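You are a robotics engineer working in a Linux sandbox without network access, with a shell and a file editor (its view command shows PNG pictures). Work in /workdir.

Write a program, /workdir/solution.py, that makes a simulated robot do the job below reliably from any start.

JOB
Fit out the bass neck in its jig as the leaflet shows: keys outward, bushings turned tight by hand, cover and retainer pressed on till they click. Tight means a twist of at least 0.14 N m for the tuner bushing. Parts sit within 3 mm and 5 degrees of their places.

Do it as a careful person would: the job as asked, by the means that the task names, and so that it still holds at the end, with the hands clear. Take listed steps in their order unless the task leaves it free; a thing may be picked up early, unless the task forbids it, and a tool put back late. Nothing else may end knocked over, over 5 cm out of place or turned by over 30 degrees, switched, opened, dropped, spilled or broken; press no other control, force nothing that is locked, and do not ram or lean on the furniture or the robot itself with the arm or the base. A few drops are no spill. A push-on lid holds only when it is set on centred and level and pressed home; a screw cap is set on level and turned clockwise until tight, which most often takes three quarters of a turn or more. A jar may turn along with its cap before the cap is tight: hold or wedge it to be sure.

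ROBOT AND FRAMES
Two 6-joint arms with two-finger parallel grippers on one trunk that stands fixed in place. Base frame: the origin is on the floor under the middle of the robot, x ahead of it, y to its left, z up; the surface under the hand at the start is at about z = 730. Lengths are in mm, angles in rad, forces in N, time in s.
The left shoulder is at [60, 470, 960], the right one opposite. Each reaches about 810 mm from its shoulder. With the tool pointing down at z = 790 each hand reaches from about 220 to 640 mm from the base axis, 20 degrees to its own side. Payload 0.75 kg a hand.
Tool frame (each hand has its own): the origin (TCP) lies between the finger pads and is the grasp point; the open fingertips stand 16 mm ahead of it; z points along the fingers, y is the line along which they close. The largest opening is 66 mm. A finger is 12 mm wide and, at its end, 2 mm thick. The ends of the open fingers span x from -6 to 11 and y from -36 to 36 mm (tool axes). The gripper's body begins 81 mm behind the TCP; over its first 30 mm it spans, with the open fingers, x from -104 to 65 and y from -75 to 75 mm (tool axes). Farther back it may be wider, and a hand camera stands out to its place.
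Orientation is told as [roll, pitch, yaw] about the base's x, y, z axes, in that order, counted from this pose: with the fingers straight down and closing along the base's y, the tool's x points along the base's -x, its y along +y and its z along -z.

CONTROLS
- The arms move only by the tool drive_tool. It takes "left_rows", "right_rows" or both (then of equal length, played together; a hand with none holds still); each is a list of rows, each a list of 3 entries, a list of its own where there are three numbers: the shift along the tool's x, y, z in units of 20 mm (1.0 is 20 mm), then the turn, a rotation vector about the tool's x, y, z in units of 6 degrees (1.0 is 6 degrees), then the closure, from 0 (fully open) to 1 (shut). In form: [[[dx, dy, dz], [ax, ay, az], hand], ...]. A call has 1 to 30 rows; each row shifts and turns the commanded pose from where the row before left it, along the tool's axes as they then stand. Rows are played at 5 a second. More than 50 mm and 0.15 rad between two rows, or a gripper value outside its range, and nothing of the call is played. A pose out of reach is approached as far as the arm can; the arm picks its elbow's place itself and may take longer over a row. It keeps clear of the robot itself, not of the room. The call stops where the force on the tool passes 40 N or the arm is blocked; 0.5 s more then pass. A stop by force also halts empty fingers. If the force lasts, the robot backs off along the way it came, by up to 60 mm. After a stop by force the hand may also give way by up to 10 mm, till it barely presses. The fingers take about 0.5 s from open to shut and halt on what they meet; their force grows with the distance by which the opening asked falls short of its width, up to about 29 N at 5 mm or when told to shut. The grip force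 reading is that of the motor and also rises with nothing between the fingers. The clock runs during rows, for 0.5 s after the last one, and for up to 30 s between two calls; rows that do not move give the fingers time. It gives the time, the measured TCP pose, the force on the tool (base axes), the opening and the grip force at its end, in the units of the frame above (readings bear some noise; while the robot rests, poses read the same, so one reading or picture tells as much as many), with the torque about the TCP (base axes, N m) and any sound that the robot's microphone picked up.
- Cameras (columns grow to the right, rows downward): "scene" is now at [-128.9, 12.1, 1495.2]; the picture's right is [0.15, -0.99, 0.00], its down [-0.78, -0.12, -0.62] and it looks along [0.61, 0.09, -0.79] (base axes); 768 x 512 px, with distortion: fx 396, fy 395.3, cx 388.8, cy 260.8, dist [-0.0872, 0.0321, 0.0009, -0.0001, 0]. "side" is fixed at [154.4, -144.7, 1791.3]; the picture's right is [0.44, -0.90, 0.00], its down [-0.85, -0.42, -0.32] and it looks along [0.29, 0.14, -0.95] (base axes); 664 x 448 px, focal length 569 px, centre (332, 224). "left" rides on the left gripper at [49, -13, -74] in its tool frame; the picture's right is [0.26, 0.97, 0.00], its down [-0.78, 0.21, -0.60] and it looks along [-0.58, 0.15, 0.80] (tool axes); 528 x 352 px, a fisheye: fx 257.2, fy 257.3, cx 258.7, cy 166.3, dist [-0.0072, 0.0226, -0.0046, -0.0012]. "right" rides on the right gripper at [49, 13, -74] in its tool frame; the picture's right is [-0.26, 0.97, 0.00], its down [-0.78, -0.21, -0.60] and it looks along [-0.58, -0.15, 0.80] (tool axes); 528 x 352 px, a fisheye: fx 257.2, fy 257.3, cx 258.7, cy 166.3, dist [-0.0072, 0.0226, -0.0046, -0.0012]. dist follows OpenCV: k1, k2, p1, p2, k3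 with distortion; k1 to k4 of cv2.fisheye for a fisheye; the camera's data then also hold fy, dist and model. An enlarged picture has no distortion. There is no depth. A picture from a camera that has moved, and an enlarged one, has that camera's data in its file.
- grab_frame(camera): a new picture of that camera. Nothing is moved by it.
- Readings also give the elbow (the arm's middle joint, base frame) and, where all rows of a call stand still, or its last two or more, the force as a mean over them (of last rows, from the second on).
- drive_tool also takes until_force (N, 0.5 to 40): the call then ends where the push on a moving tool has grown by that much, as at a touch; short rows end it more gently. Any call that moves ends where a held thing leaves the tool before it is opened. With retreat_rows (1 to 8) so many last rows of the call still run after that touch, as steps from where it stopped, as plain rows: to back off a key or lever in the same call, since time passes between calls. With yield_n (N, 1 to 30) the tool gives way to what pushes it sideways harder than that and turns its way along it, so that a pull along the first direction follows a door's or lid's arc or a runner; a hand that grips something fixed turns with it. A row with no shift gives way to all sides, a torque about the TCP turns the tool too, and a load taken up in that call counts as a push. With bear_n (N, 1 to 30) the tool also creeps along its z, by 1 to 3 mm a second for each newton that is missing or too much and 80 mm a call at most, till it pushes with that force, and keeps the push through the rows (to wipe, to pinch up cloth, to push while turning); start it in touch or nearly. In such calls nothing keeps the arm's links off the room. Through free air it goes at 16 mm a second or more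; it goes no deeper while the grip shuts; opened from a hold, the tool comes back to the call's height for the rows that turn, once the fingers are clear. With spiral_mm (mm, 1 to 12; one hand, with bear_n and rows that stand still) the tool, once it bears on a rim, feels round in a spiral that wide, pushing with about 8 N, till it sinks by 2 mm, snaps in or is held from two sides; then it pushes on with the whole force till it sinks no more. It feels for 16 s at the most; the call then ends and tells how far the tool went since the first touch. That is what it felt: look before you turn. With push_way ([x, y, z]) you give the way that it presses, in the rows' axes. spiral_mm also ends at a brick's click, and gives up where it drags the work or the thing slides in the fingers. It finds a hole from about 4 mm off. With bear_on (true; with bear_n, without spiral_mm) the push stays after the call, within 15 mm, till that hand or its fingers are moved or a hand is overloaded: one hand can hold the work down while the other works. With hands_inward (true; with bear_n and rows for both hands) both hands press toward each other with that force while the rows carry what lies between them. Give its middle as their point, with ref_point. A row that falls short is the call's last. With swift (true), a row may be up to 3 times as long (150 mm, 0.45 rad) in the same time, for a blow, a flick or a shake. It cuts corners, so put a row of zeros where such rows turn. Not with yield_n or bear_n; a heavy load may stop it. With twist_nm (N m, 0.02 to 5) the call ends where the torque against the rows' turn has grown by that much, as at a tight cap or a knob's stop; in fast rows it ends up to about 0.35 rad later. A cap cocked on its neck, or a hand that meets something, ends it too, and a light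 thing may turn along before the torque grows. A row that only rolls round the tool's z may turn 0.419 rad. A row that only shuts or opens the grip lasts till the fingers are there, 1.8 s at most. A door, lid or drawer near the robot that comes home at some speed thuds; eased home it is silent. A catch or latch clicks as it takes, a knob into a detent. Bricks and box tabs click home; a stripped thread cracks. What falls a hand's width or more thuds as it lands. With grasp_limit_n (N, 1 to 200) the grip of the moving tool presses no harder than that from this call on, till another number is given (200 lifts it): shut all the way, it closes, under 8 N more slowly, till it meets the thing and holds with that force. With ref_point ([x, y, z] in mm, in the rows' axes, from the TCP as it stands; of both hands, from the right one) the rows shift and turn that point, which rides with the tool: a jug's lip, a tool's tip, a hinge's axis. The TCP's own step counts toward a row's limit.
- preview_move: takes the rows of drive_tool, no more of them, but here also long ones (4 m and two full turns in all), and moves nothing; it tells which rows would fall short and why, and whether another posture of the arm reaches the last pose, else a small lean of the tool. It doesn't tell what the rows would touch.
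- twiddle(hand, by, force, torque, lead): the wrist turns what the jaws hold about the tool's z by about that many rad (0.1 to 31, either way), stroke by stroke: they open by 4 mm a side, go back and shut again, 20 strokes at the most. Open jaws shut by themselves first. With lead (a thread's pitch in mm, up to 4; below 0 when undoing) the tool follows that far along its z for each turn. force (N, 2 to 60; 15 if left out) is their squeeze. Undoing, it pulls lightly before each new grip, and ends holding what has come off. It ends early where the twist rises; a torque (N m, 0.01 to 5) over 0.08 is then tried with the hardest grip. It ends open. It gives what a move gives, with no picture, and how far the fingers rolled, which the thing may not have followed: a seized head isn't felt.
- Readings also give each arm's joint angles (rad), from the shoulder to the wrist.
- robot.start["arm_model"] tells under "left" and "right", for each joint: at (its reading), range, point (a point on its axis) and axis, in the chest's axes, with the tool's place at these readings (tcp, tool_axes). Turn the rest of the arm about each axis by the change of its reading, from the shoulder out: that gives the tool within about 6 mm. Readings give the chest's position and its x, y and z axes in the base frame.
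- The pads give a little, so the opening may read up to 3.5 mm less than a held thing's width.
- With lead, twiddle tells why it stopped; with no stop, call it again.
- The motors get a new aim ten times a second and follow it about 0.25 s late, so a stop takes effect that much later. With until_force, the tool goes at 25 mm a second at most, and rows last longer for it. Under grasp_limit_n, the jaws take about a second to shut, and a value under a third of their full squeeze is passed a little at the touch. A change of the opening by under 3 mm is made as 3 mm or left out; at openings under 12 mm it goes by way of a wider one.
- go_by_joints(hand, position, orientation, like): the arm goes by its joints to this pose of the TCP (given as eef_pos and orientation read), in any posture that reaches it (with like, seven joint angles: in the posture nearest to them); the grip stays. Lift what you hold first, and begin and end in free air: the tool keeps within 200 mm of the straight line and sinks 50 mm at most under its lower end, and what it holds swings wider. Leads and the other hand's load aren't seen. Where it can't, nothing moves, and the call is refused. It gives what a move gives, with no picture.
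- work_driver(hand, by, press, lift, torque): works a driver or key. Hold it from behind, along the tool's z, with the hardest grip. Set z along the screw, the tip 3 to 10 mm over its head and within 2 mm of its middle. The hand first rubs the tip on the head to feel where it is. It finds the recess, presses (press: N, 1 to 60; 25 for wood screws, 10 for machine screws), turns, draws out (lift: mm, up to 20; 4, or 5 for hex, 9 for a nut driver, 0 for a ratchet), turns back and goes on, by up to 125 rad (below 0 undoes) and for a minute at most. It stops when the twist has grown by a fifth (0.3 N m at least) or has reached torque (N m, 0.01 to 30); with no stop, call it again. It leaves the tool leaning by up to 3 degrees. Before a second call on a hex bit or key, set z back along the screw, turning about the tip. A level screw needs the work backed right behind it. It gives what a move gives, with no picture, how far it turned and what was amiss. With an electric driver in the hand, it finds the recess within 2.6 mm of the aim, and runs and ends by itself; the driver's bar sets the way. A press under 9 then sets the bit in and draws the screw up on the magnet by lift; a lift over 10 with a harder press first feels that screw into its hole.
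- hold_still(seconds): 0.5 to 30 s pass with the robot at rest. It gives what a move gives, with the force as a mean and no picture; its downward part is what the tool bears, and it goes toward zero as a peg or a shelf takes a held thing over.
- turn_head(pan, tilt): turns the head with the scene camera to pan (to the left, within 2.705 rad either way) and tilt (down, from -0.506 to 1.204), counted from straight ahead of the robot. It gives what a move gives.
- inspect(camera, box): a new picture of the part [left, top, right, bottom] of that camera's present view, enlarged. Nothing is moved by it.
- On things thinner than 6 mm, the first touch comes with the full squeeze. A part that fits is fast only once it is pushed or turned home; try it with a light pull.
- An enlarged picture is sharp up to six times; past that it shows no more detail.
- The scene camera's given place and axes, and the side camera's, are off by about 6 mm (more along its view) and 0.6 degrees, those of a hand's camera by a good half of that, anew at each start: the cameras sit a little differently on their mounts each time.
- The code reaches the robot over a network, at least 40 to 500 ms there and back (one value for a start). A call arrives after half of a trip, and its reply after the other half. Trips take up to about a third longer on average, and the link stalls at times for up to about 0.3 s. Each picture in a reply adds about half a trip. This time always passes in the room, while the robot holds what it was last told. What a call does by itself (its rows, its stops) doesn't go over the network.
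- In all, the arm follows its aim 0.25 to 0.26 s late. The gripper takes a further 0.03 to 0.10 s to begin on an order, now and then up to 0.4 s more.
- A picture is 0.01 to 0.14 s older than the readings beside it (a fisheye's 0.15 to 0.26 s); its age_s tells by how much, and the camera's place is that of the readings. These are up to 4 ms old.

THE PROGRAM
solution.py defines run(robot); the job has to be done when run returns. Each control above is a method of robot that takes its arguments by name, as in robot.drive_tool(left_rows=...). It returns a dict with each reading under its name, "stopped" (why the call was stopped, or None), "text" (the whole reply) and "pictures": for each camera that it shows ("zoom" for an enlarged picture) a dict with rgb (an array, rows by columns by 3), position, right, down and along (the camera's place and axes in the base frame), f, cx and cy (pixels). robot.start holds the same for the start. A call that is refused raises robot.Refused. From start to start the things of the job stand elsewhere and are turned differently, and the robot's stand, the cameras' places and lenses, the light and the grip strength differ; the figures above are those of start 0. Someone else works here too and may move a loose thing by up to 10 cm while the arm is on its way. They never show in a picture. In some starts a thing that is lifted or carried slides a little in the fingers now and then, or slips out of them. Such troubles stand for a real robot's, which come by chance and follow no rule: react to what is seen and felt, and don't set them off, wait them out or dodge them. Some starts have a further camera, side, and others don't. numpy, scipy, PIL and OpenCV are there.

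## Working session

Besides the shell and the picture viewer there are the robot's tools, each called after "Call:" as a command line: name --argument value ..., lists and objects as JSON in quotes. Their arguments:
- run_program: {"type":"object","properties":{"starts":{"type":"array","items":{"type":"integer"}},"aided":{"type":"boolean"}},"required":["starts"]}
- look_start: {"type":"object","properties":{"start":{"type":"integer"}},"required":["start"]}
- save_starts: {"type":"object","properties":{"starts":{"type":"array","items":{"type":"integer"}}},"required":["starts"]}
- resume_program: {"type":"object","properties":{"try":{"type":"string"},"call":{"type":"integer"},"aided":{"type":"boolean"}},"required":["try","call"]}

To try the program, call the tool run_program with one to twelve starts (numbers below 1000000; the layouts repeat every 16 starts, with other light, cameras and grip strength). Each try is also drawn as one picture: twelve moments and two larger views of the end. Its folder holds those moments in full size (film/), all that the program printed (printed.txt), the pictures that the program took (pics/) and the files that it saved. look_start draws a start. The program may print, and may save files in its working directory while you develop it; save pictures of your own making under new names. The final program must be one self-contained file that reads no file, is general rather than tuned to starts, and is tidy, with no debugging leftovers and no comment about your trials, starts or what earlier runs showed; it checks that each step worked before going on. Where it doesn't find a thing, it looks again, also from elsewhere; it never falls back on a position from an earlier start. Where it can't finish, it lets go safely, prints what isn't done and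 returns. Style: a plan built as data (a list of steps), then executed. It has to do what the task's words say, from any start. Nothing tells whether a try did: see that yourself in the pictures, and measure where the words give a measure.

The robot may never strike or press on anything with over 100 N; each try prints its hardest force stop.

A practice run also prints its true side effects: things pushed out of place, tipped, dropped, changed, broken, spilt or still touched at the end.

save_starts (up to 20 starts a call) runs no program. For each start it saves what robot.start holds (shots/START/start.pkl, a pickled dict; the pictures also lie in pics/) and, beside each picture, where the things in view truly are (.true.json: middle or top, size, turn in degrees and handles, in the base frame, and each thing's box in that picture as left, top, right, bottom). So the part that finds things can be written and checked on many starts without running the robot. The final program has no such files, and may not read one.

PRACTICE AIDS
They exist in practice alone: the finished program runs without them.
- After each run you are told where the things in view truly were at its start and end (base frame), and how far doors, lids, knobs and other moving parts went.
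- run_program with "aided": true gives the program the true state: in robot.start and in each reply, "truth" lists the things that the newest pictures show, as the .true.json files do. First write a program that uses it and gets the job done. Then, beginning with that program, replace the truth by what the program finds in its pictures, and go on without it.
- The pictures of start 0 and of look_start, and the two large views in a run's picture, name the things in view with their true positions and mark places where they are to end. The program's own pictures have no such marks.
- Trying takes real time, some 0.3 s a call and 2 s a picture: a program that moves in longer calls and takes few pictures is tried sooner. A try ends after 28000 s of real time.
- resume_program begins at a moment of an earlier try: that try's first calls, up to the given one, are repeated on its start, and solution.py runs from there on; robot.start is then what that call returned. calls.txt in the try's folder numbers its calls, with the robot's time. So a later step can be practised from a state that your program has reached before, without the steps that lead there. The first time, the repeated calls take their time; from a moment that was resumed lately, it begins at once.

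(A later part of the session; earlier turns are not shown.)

Call:
run_program --starts '[0,7,8,11,12,13,14,15,1,5,6,9]' --aided true

```text
start 0: the program ran to its end; ended at 333 s after 141 calls; force stops 0; side effects: truss cover is still touched; picture: runs/051_start0/film.png
truly, at the start (base frame, mm): bass neck middle [394.0, 95.0, 753.0], turned -90.0 degrees; bass tuner middle [655.0, 357.0, 766.0], turned 12.0 degrees; tuner washer middle [466.0, 325.0, 749.0], turned -90.0 degrees; bass tuner middle [715.0, 378.0, 766.0], turned 179.0 degrees; tuner washer middle [466.0, 269.0, 749.0], turned -90.0 degrees; bass tuner middle [640.0, 266.0, 766.0], turned -90.0 degrees; tuner washer middle [466.0, 213.0, 749.0], turned -90.0 degrees; bass tuner middle [640.0, 204.0, 766.0], turned -90.0 degrees; tuner washer middle [466.0, 157.0, 749.0], turned -90.0 degrees; bass tuner middle [734.0, 161.0, 766.0], turned -28.0 degrees; tuner washer middle [466.0, 101.0, 749.0], turned -90.0 degrees; bone nut middle [413.0, -348.0, 744.0], turned -146.0 degrees; tuner bushing middle [484.0, -267.0, 748.0], turned 60.0 degrees; tuner bushing middle [523.0, -368.0, 748.0], turned -17.0 degrees; tuner bushing middle [578.0, -268.0, 748.0], turned 41.0 degrees; tuner bushing middle [605.0, -406.0, 738.0], turned -160.0 degrees
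truly, at the end (base frame, mm): bass neck middle [394.0, 95.0, 753.0], turned -90.0 degrees; bass tuner middle [655.0, 357.0, 766.0], turned 12.0 degrees; tuner washer middle [466.0, 325.0, 749.0], turned -90.0 degrees; bass tuner middle [715.0, 378.0, 766.0], turned 179.0 degrees; tuner washer middle [466.0, 269.0, 749.0], turned -90.0 degrees; bass tuner middle [640.0, 266.0, 766.0], turned -90.0 degrees; tuner washer middle [466.0, 213.0, 749.0], turned -90.0 degrees; bass tuner middle [640.0, 204.0, 766.0], turned -90.0 degrees; tuner washer middle [466.0, 157.0, 749.0], turned -90.0 degrees; bass tuner middle [734.0, 161.0, 766.0], turned -28.0 degrees; tuner washer middle [466.0, 101.0, 749.0], turned -90.0 degrees; bone nut middle [413.0, -348.0, 744.0], turned -146.0 degrees; tuner bushing middle [484.0, -267.0, 748.0], turned 60.0 degrees; tuner bushing middle [523.0, -368.0, 748.0], turned -17.0 degrees; tuner bushing middle [578.0, -268.0, 748.0], turned 41.0 degrees; tuner bushing middle [605.0, -406.0, 738.0], turned -160.0 degrees
Could not cover: the fingers do not get round the cover.
!!   at call 92
Could not cover: the fingers did not close on the cover.
!!   at call 105
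== final grip cover call 141 in hand off [-1.40 0.11 0.47 | -0.3 -1.1 5.2]
== done 141 332.5

start 7: the program ran to its end; ended at 227 s after 116 calls; force stops 0; side effects: truss cover is still touched; picture: runs/051_start7/film.png
truly, at the start (base frame, mm): bass neck middle [394.0, 46.0, 753.0], turned -90.0 degrees; bass tuner middle [634.0, 376.0, 766.0], turned 178.0 degrees; tuner washer middle [466.0, 275.0, 749.0], turned -90.0 degrees; bass tuner middle [640.0, 278.0, 766.0], turned -90.0 degrees; tuner washer middle [466.0, 219.0, 749.0], turned -90.0 degrees; bass tuner middle [640.0, 216.0, 766.0], turned -90.0 degrees; tuner washer middle [466.0, 163.0, 749.0], turned -90.0 degrees; bass tuner middle [740.0, 193.0, 766.0], turned -58.0 degrees; tuner washer middle [466.0, 107.0, 749.0], turned -90.0 degrees; bass tuner middle [640.0, 92.0, 766.0], turned -90.0 degrees; tuner washer middle [466.0, 51.0, 749.0], turned -90.0 degrees; bone nut middle [595.0, -348.0, 744.0], turned -35.0 degrees; tuner bushing middle [438.0, -354.0, 748.0], turned -122.0 degrees; tuner bushing middle [472.0, -453.0, 738.0], turned 162.0 degrees; tuner bushing middle [552.0, -366.0, 748.0], turned -104.0 degrees; tuner bushing middle [579.0, -496.0, 738.0], turned -15.0 degrees
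truly, at the end (base frame, mm): bass neck middle [394.0, 46.0, 753.0], turned -90.0 degrees; bass tuner middle [634.0, 376.0, 766.0], turned 178.0 degrees; tuner washer middle [466.0, 275.0, 749.0], turned -90.0 degrees; bass tuner middle [640.0, 278.0, 766.0], turned -90.0 degrees; tuner washer middle [466.0, 219.0, 749.0], turned -90.0 degrees; bass tuner middle [640.0, 216.0, 766.0], turned -90.0 degrees; tuner washer middle [466.0, 163.0, 749.0], turned -90.0 degrees; bass tuner middle [740.0, 193.0, 766.0], turned -58.0 degrees; tuner washer middle [466.0, 107.0, 749.0], turned -90.0 degrees; bass tuner middle [640.0, 92.0, 766.0], turned -90.0 degrees; tuner washer middle [466.0, 51.0, 749.0], turned -90.0 degrees; bone nut middle [595.0, -348.0, 744.0], turned -35.0 degrees; tuner bushing middle [438.0, -354.0, 748.0], turned -122.0 degrees; tuner bushing middle [472.0, -453.0, 738.0], turned 162.0 degrees; tuner bushing middle [552.0, -366.0, 748.0], turned -104.0 degrees; tuner bushing middle [579.0, -496.0, 738.0], turned -15.0 degrees
Could not cover: the fingers do not get round the cover.
!!   at call 102
== final grip cover call 116 in hand off [-0.75 -0.16 -0.85 | 0.5 -1.7 -1.0]
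== done 116 227.0

start 8: the program ran to its end; ended at 271 s after 117 calls; force stops 0; side effects: truss cover is still touched; picture: runs/051_start8/film.png
truly, at the start (base frame, mm): bass neck middle [344.0, 195.0, 753.0], turned -90.0 degrees; bass tuner middle [642.0, 551.0, 764.0], turned -123.0 degrees; tuner washer middle [416.0, 425.0, 749.0], turned -90.0 degrees; bass tuner middle [590.0, 428.0, 766.0], turned -90.0 degrees; tuner washer middle [416.0, 369.0, 749.0], turned -90.0 degrees; bass tuner middle [647.0, 375.0, 766.0], turned 88.0 degrees; tuner washer middle [416.0, 313.0, 749.0], turned -90.0 degrees; bass tuner middle [590.0, 304.0, 766.0], turned -90.0 degrees; tuner washer middle [416.0, 257.0, 749.0], turned -90.0 degrees; bass tuner middle [677.0, 234.0, 766.0], turned -79.0 degrees; tuner washer middle [416.0, 201.0, 749.0], turned -90.0 degrees; bone nut middle [354.0, -303.0, 734.0], turned 92.0 degrees; tuner bushing middle [404.0, -165.0, 748.0], turned -136.0 degrees; tuner bushing middle [418.0, -329.0, 738.0], turned 15.0 degrees; tuner bushing middle [478.0, -189.0, 748.0], turned 52.0 degrees; tuner bushing middle [514.0, -265.0, 748.0], turned 176.0 degrees
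truly, at the end (base frame, mm): bass neck middle [344.0, 195.0, 753.0], turned -90.0 degrees; bass tuner middle [642.0, 551.0, 764.0], turned -123.0 degrees; tuner washer middle [416.0, 425.0, 749.0], turned -90.0 degrees; bass tuner middle [590.0, 428.0, 766.0], turned -90.0 degrees; tuner washer middle [416.0, 369.0, 749.0], turned -90.0 degrees; bass tuner middle [647.0, 375.0, 766.0], turned 88.0 degrees; tuner washer middle [416.0, 313.0, 749.0], turned -90.0 degrees; bass tuner middle [590.0, 304.0, 766.0], turned -90.0 degrees; tuner washer middle [416.0, 257.0, 749.0], turned -90.0 degrees; bass tuner middle [677.0, 234.0, 766.0], turned -79.0 degrees; tuner washer middle [416.0, 201.0, 749.0], turned -90.0 degrees; bone nut middle [353.0, -360.0, 734.0], turned 92.0 degrees; tuner bushing middle [404.0, -165.0, 748.0], turned -136.0 degrees; tuner bushing middle [486.0, 96.0, 761.0], turned 167.0 degrees; tuner bushing middle [478.0, -189.0, 748.0], turned 52.0 degrees; tuner bushing middle [514.0, -265.0, 748.0], turned 176.0 degrees
== final grip bushing call 96 in hand off [-1.09 0.04 0.67 | 0.1 -1.1 0.0]
== final grip cover call 117 in hand off [0.63 0.47 -1.98 | -0.2 5.0 -0.4]
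== done 117 270.3

start 11: the program ran to its end; ended at 1832 s after 641 calls; force stops 0; side effects: none; picture: runs/051_start11/film.png
truly, at the start (base frame, mm): bass neck middle [294.0, 145.0, 753.0], turned -90.0 degrees; bass tuner middle [557.0, 470.0, 766.0], turned -3.0 degrees; tuner washer middle [366.0, 375.0, 749.0], turned -90.0 degrees; bass tuner middle [540.0, 378.0, 766.0], turned -90.0 degrees; tuner washer middle [366.0, 319.0, 749.0], turned -90.0 degrees; bass tuner middle [635.0, 376.0, 766.0], turned -38.0 degrees; tuner washer middle [366.0, 263.0, 749.0], turned -90.0 degrees; bass tuner middle [540.0, 254.0, 766.0], turned -90.0 degrees; tuner washer middle [366.0, 207.0, 749.0], turned -90.0 degrees; bass tuner middle [628.0, 269.0, 766.0], turned -66.0 degrees; tuner washer middle [366.0, 151.0, 749.0], turned -90.0 degrees; bone nut middle [236.0, -287.0, 744.0], turned -123.0 degrees; tuner bushing middle [335.0, -232.0, 748.0], turned 17.0 degrees; tuner bushing middle [403.0, -303.0, 748.0], turned -90.0 degrees; tuner bushing middle [447.0, -247.0, 748.0], turned -90.0 degrees; tuner bushing middle [500.0, -297.0, 748.0], turned -36.0 degrees
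truly, at the end (base frame, mm): bass neck middle [294.0, 145.0, 753.0], turned -90.0 degrees; bass tuner middle [557.0, 470.0, 766.0], turned -3.0 degrees; tuner washer middle [366.0, 375.0, 749.0], turned -90.0 degrees; bass tuner middle [540.0, 378.0, 766.0], turned -90.0 degrees; tuner washer middle [366.0, 319.0, 749.0], turned -90.0 degrees; bass tuner middle [635.0, 376.0, 766.0], turned -38.0 degrees; tuner washer middle [366.0, 263.0, 749.0], turned -90.0 degrees; bass tuner middle [540.0, 254.0, 766.0], turned -90.0 degrees; tuner washer middle [366.0, 207.0, 749.0], turned -90.0 degrees; bass tuner middle [628.0, 269.0, 766.0], turned -66.0 degrees; tuner washer middle [366.0, 151.0, 749.0], turned -90.0 degrees; bone nut middle [236.0, -287.0, 744.0], turned -123.0 degrees; tuner bushing middle [335.0, -232.0, 748.0], turned 17.0 degrees; tuner bushing middle [403.0, -303.0, 748.0], turned -90.0 degrees; tuner bushing middle [447.0, -247.0, 748.0], turned -90.0 degrees; tuner bushing middle [500.0, -297.0, 748.0], turned -36.0 degrees
Could not retainer: no retainer is found.
!!   at call 221
Could not retainer: no retainer is found.
!!   at call 361
Could not retainer: no retainer is found.
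!!   at call 499
Could not retainer: no retainer is found.
!!   at call 639
== done 641 1832.0

start 12: the program ran to its end; ended at 197 s after 92 calls; force stops 0; side effects: truss cover is still touched; picture: runs/051_start12/film.png
truly, at the start (base frame, mm): bass neck middle [444.0, 45.0, 753.0], turned -90.0 degrees; bass tuner middle [739.0, 383.0, 766.0], turned -2.0 degrees; tuner washer middle [516.0, 275.0, 749.0], turned -90.0 degrees; bass tuner middle [778.0, 257.0, 766.0], turned -18.0 degrees; tuner washer middle [516.0, 219.0, 749.0], turned -90.0 degrees; bass tuner middle [688.0, 261.0, 766.0], turned 157.0 degrees; tuner washer middle [516.0, 163.0, 749.0], turned -90.0 degrees; bass tuner middle [690.0, 154.0, 766.0], turned -90.0 degrees; tuner washer middle [516.0, 107.0, 749.0], turned -90.0 degrees; bass tuner middle [690.0, 92.0, 766.0], turned -90.0 degrees; tuner washer middle [516.0, 51.0, 749.0], turned -90.0 degrees; bone nut middle [421.0, -376.0, 744.0], turned 90.0 degrees; tuner bushing middle [475.0, -333.0, 748.0], turned 141.0 degrees; tuner bushing middle [581.0, -410.0, 748.0], turned -86.0 degrees; tuner bushing middle [597.0, -347.0, 748.0], turned -90.0 degrees; tuner bushing middle [641.0, -403.0, 748.0], turned -90.0 degrees
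truly, at the end (base frame, mm): bass neck middle [445.0, 45.0, 753.0], turned -90.0 degrees; bass tuner middle [739.0, 383.0, 766.0], turned -2.0 degrees; tuner washer middle [517.0, 275.0, 749.0], turned -90.0 degrees; bass tuner middle [778.0, 257.0, 766.0], turned -18.0 degrees; tuner washer middle [517.0, 219.0, 749.0], turned -90.0 degrees; bass tuner middle [688.0, 261.0, 766.0], turned 157.0 degrees; tuner washer middle [517.0, 163.0, 749.0], turned -90.0 degrees; bass tuner middle [690.0, 154.0, 766.0], turned -90.0 degrees; tuner washer middle [517.0, 107.0, 749.0], turned -90.0 degrees; bass tuner middle [690.0, 92.0, 766.0], turned -90.0 degrees; tuner washer middle [517.0, 51.0, 749.0], turned -90.0 degrees; bone nut middle [421.0, -376.0, 744.0], turned 90.0 degrees; tuner bushing middle [475.0, -333.0, 748.0], turned 141.0 degrees; tuner bushing middle [581.0, -410.0, 748.0], turned -86.0 degrees; tuner bushing middle [596.0, -347.0, 748.0], turned -90.0 degrees; tuner bushing middle [640.0, -403.0, 748.0], turned -90.0 degrees
== final grip cover call 92 in hand off [1.23 0.09 0.07 | 0.2 2.1 0.1]
== done 92 197.0

start 13: the program ran to its end; ended at 692 s after 240 calls; force stops 1, the hardest at 46 N; side effects: truss cover on the floor; picture: runs/051_start13/film.png
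truly, at the start (base frame, mm): bass neck middle [344.0, 145.0, 753.0], turned -90.0 degrees; bass tuner middle [690.0, 411.0, 766.0], turned -48.0 degrees; tuner washer middle [416.0, 375.0, 749.0], turned -90.0 degrees; bass tuner middle [590.0, 378.0, 766.0], turned -90.0 degrees; tuner washer middle [416.0, 319.0, 749.0], turned -90.0 degrees; bass tuner middle [651.0, 521.0, 759.0], turned 17.0 degrees; tuner washer middle [416.0, 263.0, 749.0], turned -90.0 degrees; bass tuner middle [644.0, 296.0, 766.0], turned -157.0 degrees; tuner washer middle [416.0, 207.0, 749.0], turned -90.0 degrees; bass tuner middle [605.0, 205.0, 766.0], turned -13.0 degrees; tuner washer middle [416.0, 151.0, 749.0], turned -90.0 degrees; bone nut middle [288.0, -266.0, 744.0], turned -7.0 degrees; tuner bushing middle [430.0, -229.0, 748.0], turned 116.0 degrees; tuner bushing middle [453.0, -303.0, 748.0], turned -90.0 degrees; tuner bushing middle [502.0, -228.0, 748.0], turned -10.0 degrees; tuner bushing middle [517.0, -286.0, 748.0], turned -118.0 degrees
truly, at the end (base frame, mm): bass neck middle [350.0, 150.0, 753.0], turned -90.0 degrees; bass tuner middle [690.0, 411.0, 766.0], turned -48.0 degrees; tuner washer middle [416.0, 375.0, 749.0], turned -90.0 degrees; bass tuner middle [590.0, 378.0, 766.0], turned -90.0 degrees; tuner washer middle [416.0, 319.0, 749.0], turned -90.0 degrees; bass tuner middle [651.0, 521.0, 759.0], turned 17.0 degrees; tuner washer middle [416.0, 263.0, 749.0], turned -90.0 degrees; bass tuner middle [644.0, 296.0, 766.0], turned -157.0 degrees; tuner washer middle [416.0, 207.0, 749.0], turned -90.0 degrees; bass tuner middle [605.0, 205.0, 766.0], turned -13.0 degrees; tuner washer middle [416.0, 151.0, 749.0], turned -90.0 degrees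; bone nut middle [288.0, -266.0, 744.0], turned -7.0 degrees; tuner bushing middle [430.0, -229.0, 748.0], turned 116.0 degrees; tuner bushing middle [452.0, -303.0, 748.0], turned -90.0 degrees; tuner bushing middle [502.0, -228.0, 748.0], turned -10.0 degrees; tuner bushing middle [517.0, -286.0, 748.0], turned -118.0 degrees
Could not cover: stopped in row 1 (right hand): the force on the tool passed its limit at 46 N (the readings are from after the stop); the commanded pose is now the measured one.
!!   at call 74
Could not cover: a cover is not where it was seen.
!!   at call 79
Could not cover: the fingers did not close on the cover.
!!   at call 218
Could not cover: no way is seen to carry the cover.
!!   at call 234
== done 240 692.1

start 14: the program ran to its end; ended at 347 s after 153 calls; force stops 0; side effects: truss cover is still touched; picture: runs/051_start14/film.png
truly, at the start (base frame, mm): bass neck middle [344.0, 195.0, 753.0], turned -90.0 degrees; bass tuner middle [590.0, 490.0, 766.0], turned -90.0 degrees; tuner washer middle [416.0, 425.0, 749.0], turned -90.0 degrees; bass tuner middle [590.0, 428.0, 766.0], turned -90.0 degrees; tuner washer middle [416.0, 369.0, 749.0], turned -90.0 degrees; bass tuner middle [679.0, 437.0, 766.0], turned -130.0 degrees; tuner washer middle [416.0, 313.0, 749.0], turned -90.0 degrees; bass tuner middle [675.0, 343.0, 766.0], turned -57.0 degrees; tuner washer middle [416.0, 257.0, 749.0], turned -90.0 degrees; bass tuner middle [590.0, 242.0, 766.0], turned -90.0 degrees; tuner washer middle [416.0, 201.0, 749.0], turned -90.0 degrees; bone nut middle [271.0, -191.0, 734.0], turned 169.0 degrees; tuner bushing middle [388.0, -209.0, 748.0], turned -43.0 degrees; tuner bushing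 middle [446.0, -291.0, 748.0], turned -173.0 degrees; tuner bushing middle [497.0, -197.0, 748.0], turned -90.0 degrees; tuner bushing middle [543.0, -304.0, 738.0], turned -105.0 degrees
truly, at the end (base frame, mm): bass neck middle [344.0, 195.0, 753.0], turned -90.0 degrees; bass tuner middle [590.0, 490.0, 766.0], turned -90.0 degrees; tuner washer middle [416.0, 425.0, 749.0], turned -90.0 degrees; bass tuner middle [590.0, 428.0, 766.0], turned -90.0 degrees; tuner washer middle [416.0, 369.0, 749.0], turned -90.0 degrees; bass tuner middle [679.0, 437.0, 766.0], turned -130.0 degrees; tuner washer middle [416.0, 313.0, 749.0], turned -90.0 degrees; bass tuner middle [675.0, 343.0, 766.0], turned -57.0 degrees; tuner washer middle [416.0, 257.0, 749.0], turned -90.0 degrees; bass tuner middle [590.0, 242.0, 766.0], turned -90.0 degrees; tuner washer middle [416.0, 201.0, 749.0], turned -90.0 degrees; bone nut middle [271.0, -191.0, 734.0], turned 169.0 degrees; tuner bushing middle [388.0, -209.0, 748.0], turned -43.0 degrees; tuner bushing middle [446.0, -291.0, 748.0], turned -173.0 degrees; tuner bushing middle [497.0, -197.0, 748.0], turned -90.0 degrees; tuner bushing middle [543.0, -304.0, 738.0], turned -105.0 degrees
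Could not cover: a cover is not where it was seen.
!!   at call 95
== final grip cover call 153 in hand off [-0.47 0.58 0.31 | -0.9 -0.8 3.3]
== done 153 346.6

start 15: the program ran to its end; ended at 163 s after 81 calls; force stops 0; side effects: truss cover is still touched; picture: runs/051_start15/film.png
truly, at the start (base frame, mm): bass neck middle [294.0, 195.0, 753.0], turned -90.0 degrees; bass tuner middle [536.0, 504.0, 766.0], turned 36.0 degrees; tuner washer middle [366.0, 425.0, 749.0], turned -90.0 degrees; bass tuner middle [540.0, 428.0, 766.0], turned -90.0 degrees; tuner washer middle [366.0, 369.0, 749.0], turned -90.0 degrees; bass tuner middle [582.0, 314.0, 766.0], turned 87.0 degrees; tuner washer middle [366.0, 313.0, 749.0], turned -90.0 degrees; bass tuner middle [630.0, 463.0, 766.0], turned -113.0 degrees; tuner washer middle [366.0, 257.0, 749.0], turned -90.0 degrees; bass tuner middle [582.0, 241.0, 766.0], turned -26.0 degrees; tuner washer middle [366.0, 201.0, 749.0], turned -90.0 degrees; bone nut middle [245.0, -202.0, 744.0], turned 52.0 degrees; tuner bushing middle [378.0, -171.0, 748.0], turned -4.0 degrees; tuner bushing middle [408.0, -233.0, 748.0], turned -111.0 degrees; tuner bushing middle [447.0, -197.0, 748.0], turned -90.0 degrees; tuner bushing middle [462.0, -290.0, 748.0], turned 164.0 degrees
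truly, at the end (base frame, mm): bass neck middle [294.0, 195.0, 753.0], turned -90.0 degrees; bass tuner middle [536.0, 504.0, 766.0], turned 36.0 degrees; tuner washer middle [366.0, 425.0, 749.0], turned -90.0 degrees; bass tuner middle [540.0, 428.0, 766.0], turned -90.0 degrees; tuner washer middle [366.0, 369.0, 749.0], turned -90.0 degrees; bass tuner middle [582.0, 314.0, 766.0], turned 87.0 degrees; tuner washer middle [366.0, 313.0, 749.0], turned -90.0 degrees; bass tuner middle [630.0, 463.0, 766.0], turned -113.0 degrees; tuner washer middle [366.0, 257.0, 749.0], turned -90.0 degrees; bass tuner middle [582.0, 241.0, 766.0], turned -26.0 degrees; tuner washer middle [366.0, 201.0, 749.0], turned -90.0 degrees; bone nut middle [245.0, -202.0, 744.0], turned 52.0 degrees; tuner bushing middle [378.0, -171.0, 748.0], turned -4.0 degrees; tuner bushing middle [408.0, -233.0, 748.0], turned -111.0 degrees; tuner bushing middle [447.0, -197.0, 748.0], turned -90.0 degrees; tuner bushing middle [462.0, -290.0, 748.0], turned 164.0 degrees
== final grip cover call 81 in hand off [1.19 0.88 0.15 | -0.2 -0.4 -0.0]
== done 81 162.6

start 1: the program ran to its end; ended at 194 s after 93 calls; force stops 0; side effects: truss cover is still touched; picture: runs/051_start1/film.png
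truly, at the start (base frame, mm): bass neck middle [294.0, -5.0, 753.0], turned -90.0 degrees; bass tuner middle [574.0, 339.0, 766.0], turned -36.0 degrees; tuner washer middle [366.0, 225.0, 749.0], turned -90.0 degrees; bass tuner middle [596.0, 223.0, 766.0], turned -116.0 degrees; tuner washer middle [366.0, 169.0, 749.0], turned -90.0 degrees; bass tuner middle [621.0, 137.0, 766.0], turned -9.0 degrees; tuner washer middle [366.0, 113.0, 749.0], turned -90.0 degrees; bass tuner middle [540.0, 104.0, 766.0], turned -90.0 degrees; tuner washer middle [366.0, 57.0, 749.0], turned -90.0 degrees; bass tuner middle [634.0, 60.0, 766.0], turned -80.0 degrees; tuner washer middle [366.0, 1.0, 749.0], turned -90.0 degrees; bone nut middle [302.0, -416.0, 744.0], turned 88.0 degrees; tuner bushing middle [370.0, -412.0, 748.0], turned 178.0 degrees; tuner bushing middle [390.0, -492.0, 748.0], turned -4.0 degrees; tuner bushing middle [445.0, -384.0, 748.0], turned 170.0 degrees; tuner bushing middle [465.0, -479.0, 748.0], turned -123.0 degrees
truly, at the end (base frame, mm): bass neck middle [294.0, -5.0, 753.0], turned -90.0 degrees; bass tuner middle [574.0, 339.0, 766.0], turned -36.0 degrees; tuner washer middle [366.0, 225.0, 749.0], turned -90.0 degrees; bass tuner middle [596.0, 223.0, 766.0], turned -116.0 degrees; tuner washer middle [366.0, 169.0, 749.0], turned -90.0 degrees; bass tuner middle [621.0, 137.0, 766.0], turned -9.0 degrees; tuner washer middle [366.0, 113.0, 749.0], turned -90.0 degrees; bass tuner middle [540.0, 104.0, 766.0], turned -90.0 degrees; tuner washer middle [366.0, 57.0, 749.0], turned -90.0 degrees; bass tuner middle [634.0, 60.0, 766.0], turned -80.0 degrees; tuner washer middle [366.0, 1.0, 749.0], turned -90.0 degrees; bone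 nut middle [302.0, -416.0, 744.0], turned 88.0 degrees; tuner bushing middle [370.0, -412.0, 748.0], turned 178.0 degrees; tuner bushing middle [390.0, -492.0, 748.0], turned -4.0 degrees; tuner bushing middle [445.0, -384.0, 748.0], turned 170.0 degrees; tuner bushing middle [465.0, -479.0, 748.0], turned -123.0 degrees
== final grip cover call 93 in hand off [0.61 -0.09 0.02 | 0.5 -3.0 0.5]
== done 93 193.4

start 5: the program ran to its end; ended at 165 s after 78 calls; force stops 0; side effects: truss cover is still touched; picture: runs/051_start5/film.png
truly, at the start (base frame, mm): bass neck middle [344.0, 45.0, 753.0], turned -90.0 degrees; bass tuner middle [626.0, 381.0, 766.0], turned 45.0 degrees; tuner washer middle [416.0, 275.0, 749.0], turned -90.0 degrees; bass tuner middle [590.0, 278.0, 766.0], turned -90.0 degrees; tuner washer middle [416.0, 219.0, 749.0], turned -90.0 degrees; bass tuner middle [590.0, 216.0, 766.0], turned -90.0 degrees; tuner washer middle [416.0, 163.0, 749.0], turned -90.0 degrees; bass tuner middle [590.0, 154.0, 766.0], turned -90.0 degrees; tuner washer middle [416.0, 107.0, 749.0], turned -90.0 degrees; bass tuner middle [590.0, 92.0, 766.0], turned -90.0 degrees; tuner washer middle [416.0, 51.0, 749.0], turned -90.0 degrees; bone nut middle [358.0, -315.0, 744.0], turned 92.0 degrees; tuner bushing middle [405.0, -327.0, 748.0], turned -4.0 degrees; tuner bushing middle [453.0, -403.0, 748.0], turned -90.0 degrees; tuner bushing middle [504.0, -376.0, 748.0], turned 120.0 degrees; tuner bushing middle [541.0, -403.0, 748.0], turned -90.0 degrees
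truly, at the end (base frame, mm): bass neck middle [344.0, 45.0, 753.0], turned -90.0 degrees; bass tuner middle [626.0, 381.0, 766.0], turned 45.0 degrees; tuner washer middle [416.0, 275.0, 749.0], turned -90.0 degrees; bass tuner middle [590.0, 278.0, 766.0], turned -90.0 degrees; tuner washer middle [416.0, 219.0, 749.0], turned -90.0 degrees; bass tuner middle [590.0, 216.0, 766.0], turned -90.0 degrees; tuner washer middle [416.0, 163.0, 749.0], turned -90.0 degrees; bass tuner middle [590.0, 154.0, 766.0], turned -90.0 degrees; tuner washer middle [416.0, 107.0, 749.0], turned -90.0 degrees; bass tuner middle [590.0, 92.0, 766.0], turned -90.0 degrees; tuner washer middle [416.0, 51.0, 749.0], turned -90.0 degrees; bone nut middle [358.0, -315.0, 744.0], turned 92.0 degrees; tuner bushing middle [405.0, -327.0, 748.0], turned -4.0 degrees; tuner bushing middle [453.0, -403.0, 748.0], turned -90.0 degrees; tuner bushing middle [504.0, -376.0, 748.0], turned 120.0 degrees; tuner bushing middle [541.0, -403.0, 748.0], turned -90.0 degrees
== final grip cover call 78 in hand off [-1.38 -0.41 -1.66 | 0.3 -2.7 1.2]
== done 78 164.2

start 6: the program ran to its end; ended at 225 s after 110 calls; force stops 0; side effects: truss cover is still touched; picture: runs/051_start6/film.png
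truly, at the start (base frame, mm): bass neck middle [344.0, 145.0, 753.0], turned -90.0 degrees; bass tuner middle [662.0, 459.0, 766.0], turned -70.0 degrees; tuner washer middle [416.0, 375.0, 749.0], turned -90.0 degrees; bass tuner middle [590.0, 378.0, 766.0], turned -90.0 degrees; tuner washer middle [416.0, 319.0, 749.0], turned -90.0 degrees; bass tuner middle [690.0, 297.0, 766.0], turned -140.0 degrees; tuner washer middle [416.0, 263.0, 749.0], turned -90.0 degrees; bass tuner middle [590.0, 254.0, 766.0], turned -90.0 degrees; tuner washer middle [416.0, 207.0, 749.0], turned -90.0 degrees; bass tuner middle [590.0, 192.0, 766.0], turned -90.0 degrees; tuner washer middle [416.0, 151.0, 749.0], turned -90.0 degrees; bone nut middle [582.0, -143.0, 744.0], turned 19.0 degrees; tuner bushing middle [409.0, -247.0, 748.0], turned -90.0 degrees; tuner bushing middle [458.0, -341.0, 748.0], turned 127.0 degrees; tuner bushing middle [497.0, -247.0, 748.0], turned -90.0 degrees; tuner bushing middle [520.0, -351.0, 738.0], turned 88.0 degrees
truly, at the end (base frame, mm): bass neck middle [344.0, 145.0, 753.0], turned -90.0 degrees; bass tuner middle [662.0, 459.0, 766.0], turned -70.0 degrees; tuner washer middle [416.0, 375.0, 749.0], turned -90.0 degrees; bass tuner middle [590.0, 378.0, 766.0], turned -90.0 degrees; tuner washer middle [416.0, 319.0, 749.0], turned -90.0 degrees; bass tuner middle [690.0, 297.0, 766.0], turned -140.0 degrees; tuner washer middle [416.0, 263.0, 749.0], turned -90.0 degrees; bass tuner middle [590.0, 254.0, 766.0], turned -90.0 degrees; tuner washer middle [416.0, 207.0, 749.0], turned -90.0 degrees; bass tuner middle [590.0, 192.0, 766.0], turned -90.0 degrees; tuner washer middle [416.0, 151.0, 749.0], turned -90.0 degrees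; bone nut middle [582.0, -143.0, 744.0], turned 19.0 degrees; tuner bushing middle [409.0, -247.0, 748.0], turned -90.0 degrees; tuner bushing middle [458.0, -341.0, 748.0], turned 127.0 degrees; tuner bushing middle [497.0, -247.0, 748.0], turned -90.0 degrees; tuner bushing middle [520.0, -351.0, 738.0], turned 88.0 degrees
== final grip cover call 110 in hand off [1.49 0.80 -2.85 | 0.7 -9.1 -3.1]
== done 110 224.6

start 9: the program ran to its end; ended at 159 s after 76 calls; force stops 0; side effects: truss cover is still touched; picture: runs/051_start9/film.png
truly, at the start (base frame, mm): bass neck middle [345.0, -5.0, 753.0], turned -90.0 degrees; bass tuner middle [600.0, 232.0, 766.0], turned -49.0 degrees; tuner washer middle [417.0, 225.0, 749.0], turned -90.0 degrees; bass tuner middle [619.0, 370.0, 759.0], turned 54.0 degrees; tuner washer middle [417.0, 169.0, 749.0], turned -90.0 degrees; bass tuner middle [588.0, 29.0, 766.0], turned -78.0 degrees; tuner washer middle [417.0, 113.0, 749.0], turned -90.0 degrees; bass tuner middle [662.0, 133.0, 766.0], turned 111.0 degrees; tuner washer middle [417.0, 57.0, 749.0], turned -90.0 degrees; bass tuner middle [681.0, 50.0, 766.0], turned -108.0 degrees; tuner washer middle [417.0, 1.0, 749.0], turned -90.0 degrees; bone nut middle [271.0, -372.0, 734.0], turned 1.0 degrees; tuner bushing middle [417.0, -377.0, 748.0], turned -96.0 degrees; tuner bushing middle [461.0, -446.0, 748.0], turned -81.0 degrees; tuner bushing middle [519.0, -399.0, 748.0], turned 166.0 degrees; tuner bushing middle [541.0, -453.0, 748.0], turned -90.0 degrees
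truly, at the end (base frame, mm): bass neck middle [345.0, -5.0, 753.0], turned -90.0 degrees; bass tuner middle [600.0, 232.0, 766.0], turned -49.0 degrees; tuner washer middle [417.0, 225.0, 749.0], turned -90.0 degrees; bass tuner middle [619.0, 370.0, 759.0], turned 54.0 degrees; tuner washer middle [417.0, 169.0, 749.0], turned -90.0 degrees; bass tuner middle [588.0, 29.0, 766.0], turned -78.0 degrees; tuner washer middle [417.0, 113.0, 749.0], turned -90.0 degrees; bass tuner middle [662.0, 133.0, 766.0], turned 111.0 degrees; tuner washer middle [417.0, 57.0, 749.0], turned -90.0 degrees; bass tuner middle [681.0, 50.0, 766.0], turned -108.0 degrees; tuner washer middle [417.0, 1.0, 749.0], turned -90.0 degrees; bone nut middle [271.0, -372.0, 734.0], turned 1.0 degrees; tuner bushing middle [417.0, -377.0, 748.0], turned -96.0 degrees; tuner bushing middle [461.0, -446.0, 748.0], turned -81.0 degrees; tuner bushing middle [519.0, -399.0, 748.0], turned 166.0 degrees; tuner bushing middle [541.0, -453.0, 748.0], turned -90.0 degrees
== final grip cover call 76 in hand off [0.97 -0.47 -2.91 | 1.1 1.0 -1.8]
== done 76 158.3
```

```bash
cd /workdir; dev/lg 051_start13 55 100 'settle' | head -50; echo; dev/lg 051_start13 200 240 'settle' | head -40
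```

```text
[56] look r kit:0.93/1511
[58] look r kit:0.87/1485
[60] look r kit:0.94/2039
[62] look r kit:0.91/1868
[62] t=113.1 survey cpu 44 neck [-0.07 -0.06 0.00 | 0.0 0.0 -0.0]
tuner 281*@(299,151,-0) 251*@(261,60,-0) 247*@(245,233,0) 238*@(345,266,-0) 50*@(302,366,0)
washer 177*@(72,6,8) 171*@(72,62,8) 168*@(72,118,8) 160*@(72,230,8) 150*@(72,174,8)
bushing 227*@(86,-374,-0) 206*@(158,-373,-0) 201*@(173,-431,-0) 194*@(227,-350,-0) 189*@(108,-448,-0)
nut 187*@(-57,-411,0)
cover 108*@(-4,-504,-10)
retainer 70*@(47,-414,-0)
#### cover call 62 t 113.1
[64] look r kit:0.91/398
[66] look r kit:0.88/638 neck:0.87/292
[66] examine cover [-4. -504. -10.] -> [('cover', ([-6.1, -498.4, -8.1]), 'up', ([0.2 , 0.19, 0.96]), 39)] ['cover:0.56/345'] calls 4 cpu 5.6
[66] t=121.3 plan cover right final=True from [-6. -498. -8.] to [146. -162. 36.] tilt -38 -25 st [209, 565] w=30.8 d=2.7 poor=False cpu 0.0
[69] look r kit:0.86/218 cover:0.80/487
[72] look r kit:0.81/140 cover:0.81/534
[73] push [0.24 -0.26 0.] F [-0.6 -0.9 -2.2] w 51.0 Mz 0.02
[74] heard: thud
Could not cover: stopped in row 1 (right hand): the force on the tool passed its limit at 46 N (the readings are from after the stop); the commanded pose is now the measu
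!! at call 74
[75] heard: thud
[75] grip 23 -> 23.5 0.1
#### cover call 76 t 148.0
[76] t=148.0 plan cover right final=True from [-6. -499. -8.] to [146. -162. 36.] tilt -37 -25 st [209, 565] w=30.8 d=2.7 poor=False cpu 0.0
[79] look r kit:0.92/233 cover:0.01/474!
Could not cover: a cover is not where it was seen.
!! at call 79
[80] grip 50 -> 50.5 0.0
[83] look r kit:0.82/394
[85] look r kit:0.86/629 neck:0.87/295
[85] examine cover [-6. -500. -10.] -> [('nut', ([-26.1, -518.5, -7.2]), 'up', ([0.01, 1. , -0.]), 91)] ['nut:0.48/428'] calls 4 cpu 35.0
#### cover call 85 t 166.8

[201] look r kit:0.97/711
[203] look r kit:0.91/611 neck:0.90/585
[203] examine cover [-16. -445. -0.] -> [] ['neck:0.90/585'] calls 4 cpu 28.0
[205] look r kit:0.93/343
[207] look r kit:0.83/766 neck:0.87/272
[207] examine cover [120. -499. -11.] -> [('nut', ([148.5, -498.3, -3.4]), 'up', ([0.01, 0.98, 0.21]), -179)] ['nut:0.61/295 d[0.44 0.29 0.77 | 7.2 -0.0 -0.2]'] calls 4 c
[209] look r kit:0.97/168 neck:0.89/1499
[209] examine cover [-7. -132. 16.] -> [('cover', ([-8.3, -125.4, 18.1]), 'up', ([-0.65, -0. , 0.76]), 86)] ['cover:0.74/215'] calls 2 cpu 1.7
[209] t=613.2 plan cover right final=False from [-8. -125. 18.] to [66. -145. 8.] tilt -44 -13 st [434, 553] w=30.8 d=1.4 poor=False cpu 1.5
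[211] look r neck:0.84/1060 cover:0.42/292
[215] look r neck:0.81/1036 cover:0.45/331
[216] push [1.01 1.09 3.51] F [1. 0.5 1.1] w 51.0 Mz -0.01
[217] push [0.83 0.31 2.49] F [0.62 1.55 8.06] w 51.3 Mz 0.23
[218] grip 0 -> 0.0 25.9
Could not cover: the fingers did not close on the cover.
!! at call 218
[219] grip 12 -> 11.9 0.2
[222] look r kit:0.95/215 neck:0.87/1465
[224] look r kit:0.95/150 neck:0.82/1829
[224] examine cover [-8. -122. 16.] -> [('cover', ([-8.8, -124.4, 19.1]), 'up', ([-0.56, -0.09, 0.82]), 81)] ['cover:0.40/151 d[0.43 0.27 -0.49 | -2.3 0.8 0.1]'] calls 4 
#### cover call 224 t 654.0
[224] t=654.0 plan cover right final=True from [-9. -124. 19.] to [146. -162. 36.] tilt 21 55 st [494, 522] w=30.8 d=2.7 poor=False cpu 0.0
[226] look r kit:0.92/228 neck:0.78/1503 cover:0.66/283 d[1.41 4.52 -0.85 | 3.4 -0.2 -0.3]
[230] look r neck:0.67/1522 cover:0.74/309 d[-0.02 0.78 -0.86 | 1.0 0.1 0.0]
[231] push [-0.07 0.9 3.63] F [0.8 0.9 3.4] w 51.0 Mz -0.03
[232] push [0.61 1.22 3.42] F [-1.41 -1.77 12.56] w 50.8 Mz 0.04
[233] move [1.06 0.07 -0.56] F [3.3 4.1 -1.6]
[234] look r kit:0.52/247! neck:0.76/1562 cover:0.77/295 d[0.21 0.37 -0.61 | 0.7 -0.3 -0.3]
plan: none
[234] shove False
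Could not cover: no way is seen to carry the cover.
!! at call 234
[235] grip 51 -> 51.0 0.1
[238] look r kit:0.94/271 neck:0.89/1546
[240] look r kit:0.93/170 neck:0.80/1756
[240] examine cover [-7. -116. 27.] -> [('cover', ([-8. , -128.3, 21.8]), 'up', ([-0.74, -0.11, 0.67]), 82)] ['cover:0.51/206 d[0.32 0.45 -0.53 | 0.5 0.1 -0.0]'] calls 4 
== done 240 692.1
```

```bash
cd /workdir; dev/lg 051_start11 0 125 'settle|look' | head -44
```

```text
[29] grip 66 -> 66.0 0.0
[45] grip 66 -> 66.0 0.1
[62] t=114.5 survey cpu 47 neck [0.12 -0.07 0.00 | 0.0 0.0 -0.0]
tuner 231*@(245,109,0) 227*@(245,233,0) 214*@(340,231,-0) 213*@(333,124,-0) 186*@(261,324,2)
washer 193*@(72,6,8) 182*@(72,62,8) 177*@(72,118,8) 154*@(72,230,8) 152*@(72,174,8)
bushing 262*@(41,-377,-0) 197*@(108,-448,-0) 195*@(205,-442,-0) 150*@(240,-392,-0) 115*@(152,-392,-0)
nut 246*@(-60,-431,3) 20@(105,83,-0)
cover 146*@(-4,-420,-0) 33@(-64,301,-9)t14
retainer 50*@(25,-516,0)
#### retainer call 62 t 114.5
[64] examine retainer [25. -516. 0.] -> [('retainer', ([30.2, -519.6, 8.4]), 'up', ([0., 0., -1.]), 99)] ['retainer:0.72/249'] calls 2 cpu 0.5
[64] t=117.9 plan retainer right final=False from [30. -520. 8.] to [143. -69. 20.] tilt -40 50 st [385, 527] w=16 d=3.0 poor=False cpu 0.9
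[71] push [-1.58 -0.57 1.32] F [-2.4 -2.7 8.2] w 35.5 Mz 0.10
[72] grip 0 -> 14.3 33.1
[73] move [-0.37 0.12 -0.56] F [5.1 0.3 -1.5]
[77] move [1.1 0.39 1.41] F [0.9 0.5 -0.2]
[78] grip 23 -> 23.3 0.0
[79] move [0.58 -0.42 -2.29] F [1.9 2.4 -2.4]
[85] examine retainer [147. -60. 12.] -> [] ['nut:0.51/67!'] calls 6 cpu 33.4
[113] t=197.3 survey cpu 28 neck [0.11 -0.07 0.00 | 0.0 0.0 -0.0]
tuner 231*@(245,109,0) 230*@(245,233,0) 214*@(333,124,-0) 214*@(340,231,-0) 185*@(261,324,2)
washer 194*@(72,6,8) 180*@(72,62,8) 173*@(72,118,8) 157*@(72,230,8) 152*@(72,174,8)
bushing 259*@(41,-377,-0) 205*@(108,-448,-0) 195*@(205,-442,-0) 191*@(152,-392,-0) 151*@(240,-392,-0)
nut 248*@(-60,-431,3)
cover 146*@(-4,-420,-0) 40@(-62,311,-11)t15 17@(-89,531,-10)
retainer
[117] examine cover [-62. 311. -11.] -> [('nut', ([-89.1, 285.2, -7.6]), 'up', ([0. , 1. , -0.05]), 90)] ['nut:0.68/281'] calls 4 cpu 20.6
[121] examine bushing [41. -377. -0.] -> [('bushing', ([40.3, -377. , 0.]), 'up', ([-0. , 0.01, 1.]), 18)] ['bushing:0.78/549'] calls 4 cpu 0.8
[125] examine nut [-60. -431. 3.] -> [('nut', ([-58.3, -431.8, 0.6]), 'up', ([0. , 0.07, 1.]), -33)] ['nut:0.73/479'] calls 4 cpu 5.2
```

```bash
cd /workdir; dev/lg 051_start0 63 141 'settle|look|move' | cut -c1-165; echo; dev/lg 051_start7 63 116 'settle|look|move'| cut -c1-165; echo; dev/lg 051_start14 63 153 'settle|look|move|^(tuner|washer|bushing|nut)'| cut -c1-165
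```

```text
[64] examine cover [-9. -499. 0.] -> [('cover', ([0.4, -498.5, -8.1]), 'up', ([0.65, -0.02, 0.76]), 55)] ['cover:0.79/355'] calls 2 cpu 1.0
[64] t=148.4 plan cover right final=False from [0. -498. -8.] to [66. -140. 0.] tilt -40 0 st [255, 575] w=30.8 d=1.4 poor=False cpu 0.5
[71] push [1.63 -0.52 4.] F [-1.9 -0.4 1.4] w 38.0 Mz -0.00
[77] push [0.76 -0.9 5.64] F [-8.4 -3.4 11.8] w 38.6 Mz 0.02
[82] push [1.22 -0.71 6.87] F [-13.7 -9.4 20.2] w 39.0 Mz -0.03
[86] push [0.59 -0.38 6.82] F [-14.8 -7.6 23.7] w 39.0 Mz -0.01
[91] push [2.23 -1.96 5.19] F [-6.2 -2.3 9.6] w 38.2 Mz 0.00
Could not cover: the fingers do not get round the cover.
!! at call 92
[93] grip 40 -> 41.0 0.1
#### cover call 94 t 211.2
[94] t=211.2 plan cover right final=False from [0. -498. -8.] to [66. -140. 0.] tilt -41 0 st [257, 574] w=30.8 d=1.4 poor=False cpu 0.5
[99] push [-1.29 0.04 3.49] F [-8.1 -3.7 11.3] w 38.6 Mz -0.02
[104] push [-0.5 0.03 4.61] F [-11.1 -7.3 16.8] w 39.0 Mz 0.01
[105] grip 0 -> 0.0 22.8
Could not cover: the fingers did not close on the cover.
!! at call 105
[106] grip 12 -> 12.0 0.1
[111] examine cover [-2. -501. -10.] -> [('cover', ([20.1, -500.3, -8.]), 'up', ([0.65, 0.02, 0.76]), 65)] ['cover:0.76/259 d[-0.35 0.21 -0.01 | 0.1 0.1 2.8]'] calls
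#### cover call 111 t 247.3
[111] t=247.3 plan cover right final=False from [20. -500. -8.] to [66. -140. 0.] tilt -41 0 st [305, 573] w=30.8 d=2.7 poor=False cpu 0.6
[119] push [-0.94 0.88 1.09] F [-2.3 0. 0.3] w 46.0 Mz -0.06
[120] grip 0 -> 29.8 28.2
[127] grip 39 -> 39.0 0.0
[129] t=300.3 plan cover right final=True from [65. -139. 0.] to [146. -162. 36.] tilt 30 30 st [497, 547] w=30.8 d=2.7 poor=False cpu 0.0
[136] push [0. 1.4 1.18] F [-1.7 -1.5 -0.8] w 50.9 Mz -0.01
[137] grip 0 -> 29.6 28.8
== final grip cover call 141 in hand off [-1.40 0.11 0.47 | -0.3 -1.1 5.2]
== done 141 332.5

[66] examine cover [16. -495. 0.] -> [('cover', ([23.6, -494.8, -4.7]), 'up', ([-0.04, -0.64, 0.77]), 173)] ['cover:0.67/389 d[0.01 -0.16 -1.24 | -3.0 -0.4 0.1]'] ca
[66] t=122.1 plan cover right final=False from [24. -495. -5.] to [66. -140. 0.] tilt -20 20 st [340, 504] w=18.3 d=4.5 poor=True cpu 1.0
[76] examine cover [23. -498. -10.] -> [('cover', ([31.7, -510.4, -9.4]), 'up', ([-0.02, -0. , 1.]), 178)] ['cover:0.68/288'] calls 4 cpu 6.9
[76] shove True
[76] t=147.7 plan cover right final=True from [32. -510. -9.] to [146. -162. 36.] tilt -19 -20 st [431, 538] w=30.8 d=1.4 poor=False cpu 0.2
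[83] push [0.7 -0.38 4.29] F [-1.7 -1.2 9.] w 37.8 Mz 0.15
[87] push [0.82 0.22 6.41] F [-8.3 -0.4 10.8] w 37.8 Mz 0.12
[93] push [1.71 0.49 7.09] F [-3.9 -0.4 14.3] w 37.8 Mz 0.25
[97] push [0.37 0.15 7.31] F [-3. -1. 15.1] w 37.8 Mz 0.23
[101] push [1.36 0.98 7.41] F [-8. 0.2 9.1] w 38.0 Mz 0.14
Could not cover: the fingers do not get round the cover.
!! at call 102
[103] grip 40 -> 41.0 0.1
#### cover call 104 t 203.1
[104] t=203.1 plan cover right final=True from [32. -511. -9.] to [146. -162. 36.] tilt -19 -20 st [430, 538] w=30.8 d=2.7 poor=False cpu 0.1
[111] push [-0.73 -0.58 2.23] F [-5.6 -1.3 1.1] w 37.8 Mz 0.05
[112] grip 0 -> 29.6 33.2
== final grip cover call 116 in hand off [-0.75 -0.16 -0.85 | 0.5 -1.7 -1.0]
== done 116 227.0

[64] examine cover [15. -502. 0.] -> [('cover', ([24.7, -501.2, -8.3]), 'up', ([0.65, 0. , 0.76]), 36)] ['cover:0.82/370'] calls 2 cpu 1.3
plan: none
[75] examine cover [22. -503. -10.] -> [('cover', ([20.4, -523.9, -8.1]), 'up', ([0.62, -0.01, 0.78]), 18)] ['cover:0.74/350'] calls 4 cpu 5.8
[75] shove True
[75] t=151.1 plan cover right final=False from [20. -524. -8.] to [66. -140. 0.] tilt 4 -35 st [316, 532] w=30.8 d=2.7 poor=False cpu 0.4
[82] push [0.18 -0.21 -0.15] F [0.6 -0.4 -1.4] w 51.0 Mz -0.05
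[83] grip 0 -> 29.6 33.0
[89] grip 39 -> 38.6 0.0
[91] t=187.5 plan cover left final=True from [65. -141. 0.] to [146. -162. 36.] tilt -30 -30 st [469, 545] w=30.8 d=2.7 poor=False cpu 0.0
Could not cover: a cover is not where it was seen.
!! at call 95
[96] grip 46 -> 46.1 0.1
[101] examine cover [65. -141. -0.] -> [('nut', ([88.1, -156.6, 3.1]), 'up', ([-0.02, 0.6 , 0.8]), 87)] ['nut:0.55/199'] calls 4 cpu 31.2
#### cover call 101 t 216.8
[129] t=253.8 survey cpu 32 neck [-0.07 0.01 0.00 | 0.0 0.0 -0.0]
tuner 212*@(334,242,-0) 202*@(245,233,0) 193*@(245,295,-0) 189*@(330,148,-0) 187*@(245,47,0)
washer 157*@(72,6,8) 142*@(72,62,8) 135*@(72,118,8) 127*@(72,230,8) 118*@(72,174,8)
bushing 213*@(43,-404,-0) 183*@(224,-363,-0) 154*@(198,-499,-10) 150*@(152,-392,-0) 127*@(101,-486,0)
nut 131*@(-76,-385,-7)
cover 125*@(75,-193,-0)
retainer 78*@(43,-449,-0)
[131] examine cover [75. -193. -0.] -> [('cover', ([75. , -193.2, 0.2]), 'up', ([-0.01, 0.01, 1.]), -96)] ['cover:0.79/355'] calls 2 cpu 1.5
[131] t=297.7 plan cover left final=True from [75. -193. 0.] to [146. -162. 36.] tilt 25 25 st [535, 560] w=30.8 d=2.7 poor=True cpu 3.1
[140] examine cover [75. -193. 0.] -> [('cover', ([67.4, -175.2, 0.1]), 'up', ([-0. , 0.01, 1.]), -53)] ['cover:0.74/309'] calls 2 cpu 0.8
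[140] shove True
[140] t=318.4 plan cover left final=True from [67. -175. 0.] to [146. -162. 36.] tilt 25 25 st [491, 560] w=30.8 d=2.7 poor=False cpu 0.0
[148] push [0.33 -0.48 1.62] F [-1.9 1.4 -0.9] w 38.0 Mz -0.01
[149] grip 0 -> 29.6 33.4
== final grip cover call 153 in hand off [-0.47 0.58 0.31 | -0.9 -0.8 3.3]
== done 153 346.6
```

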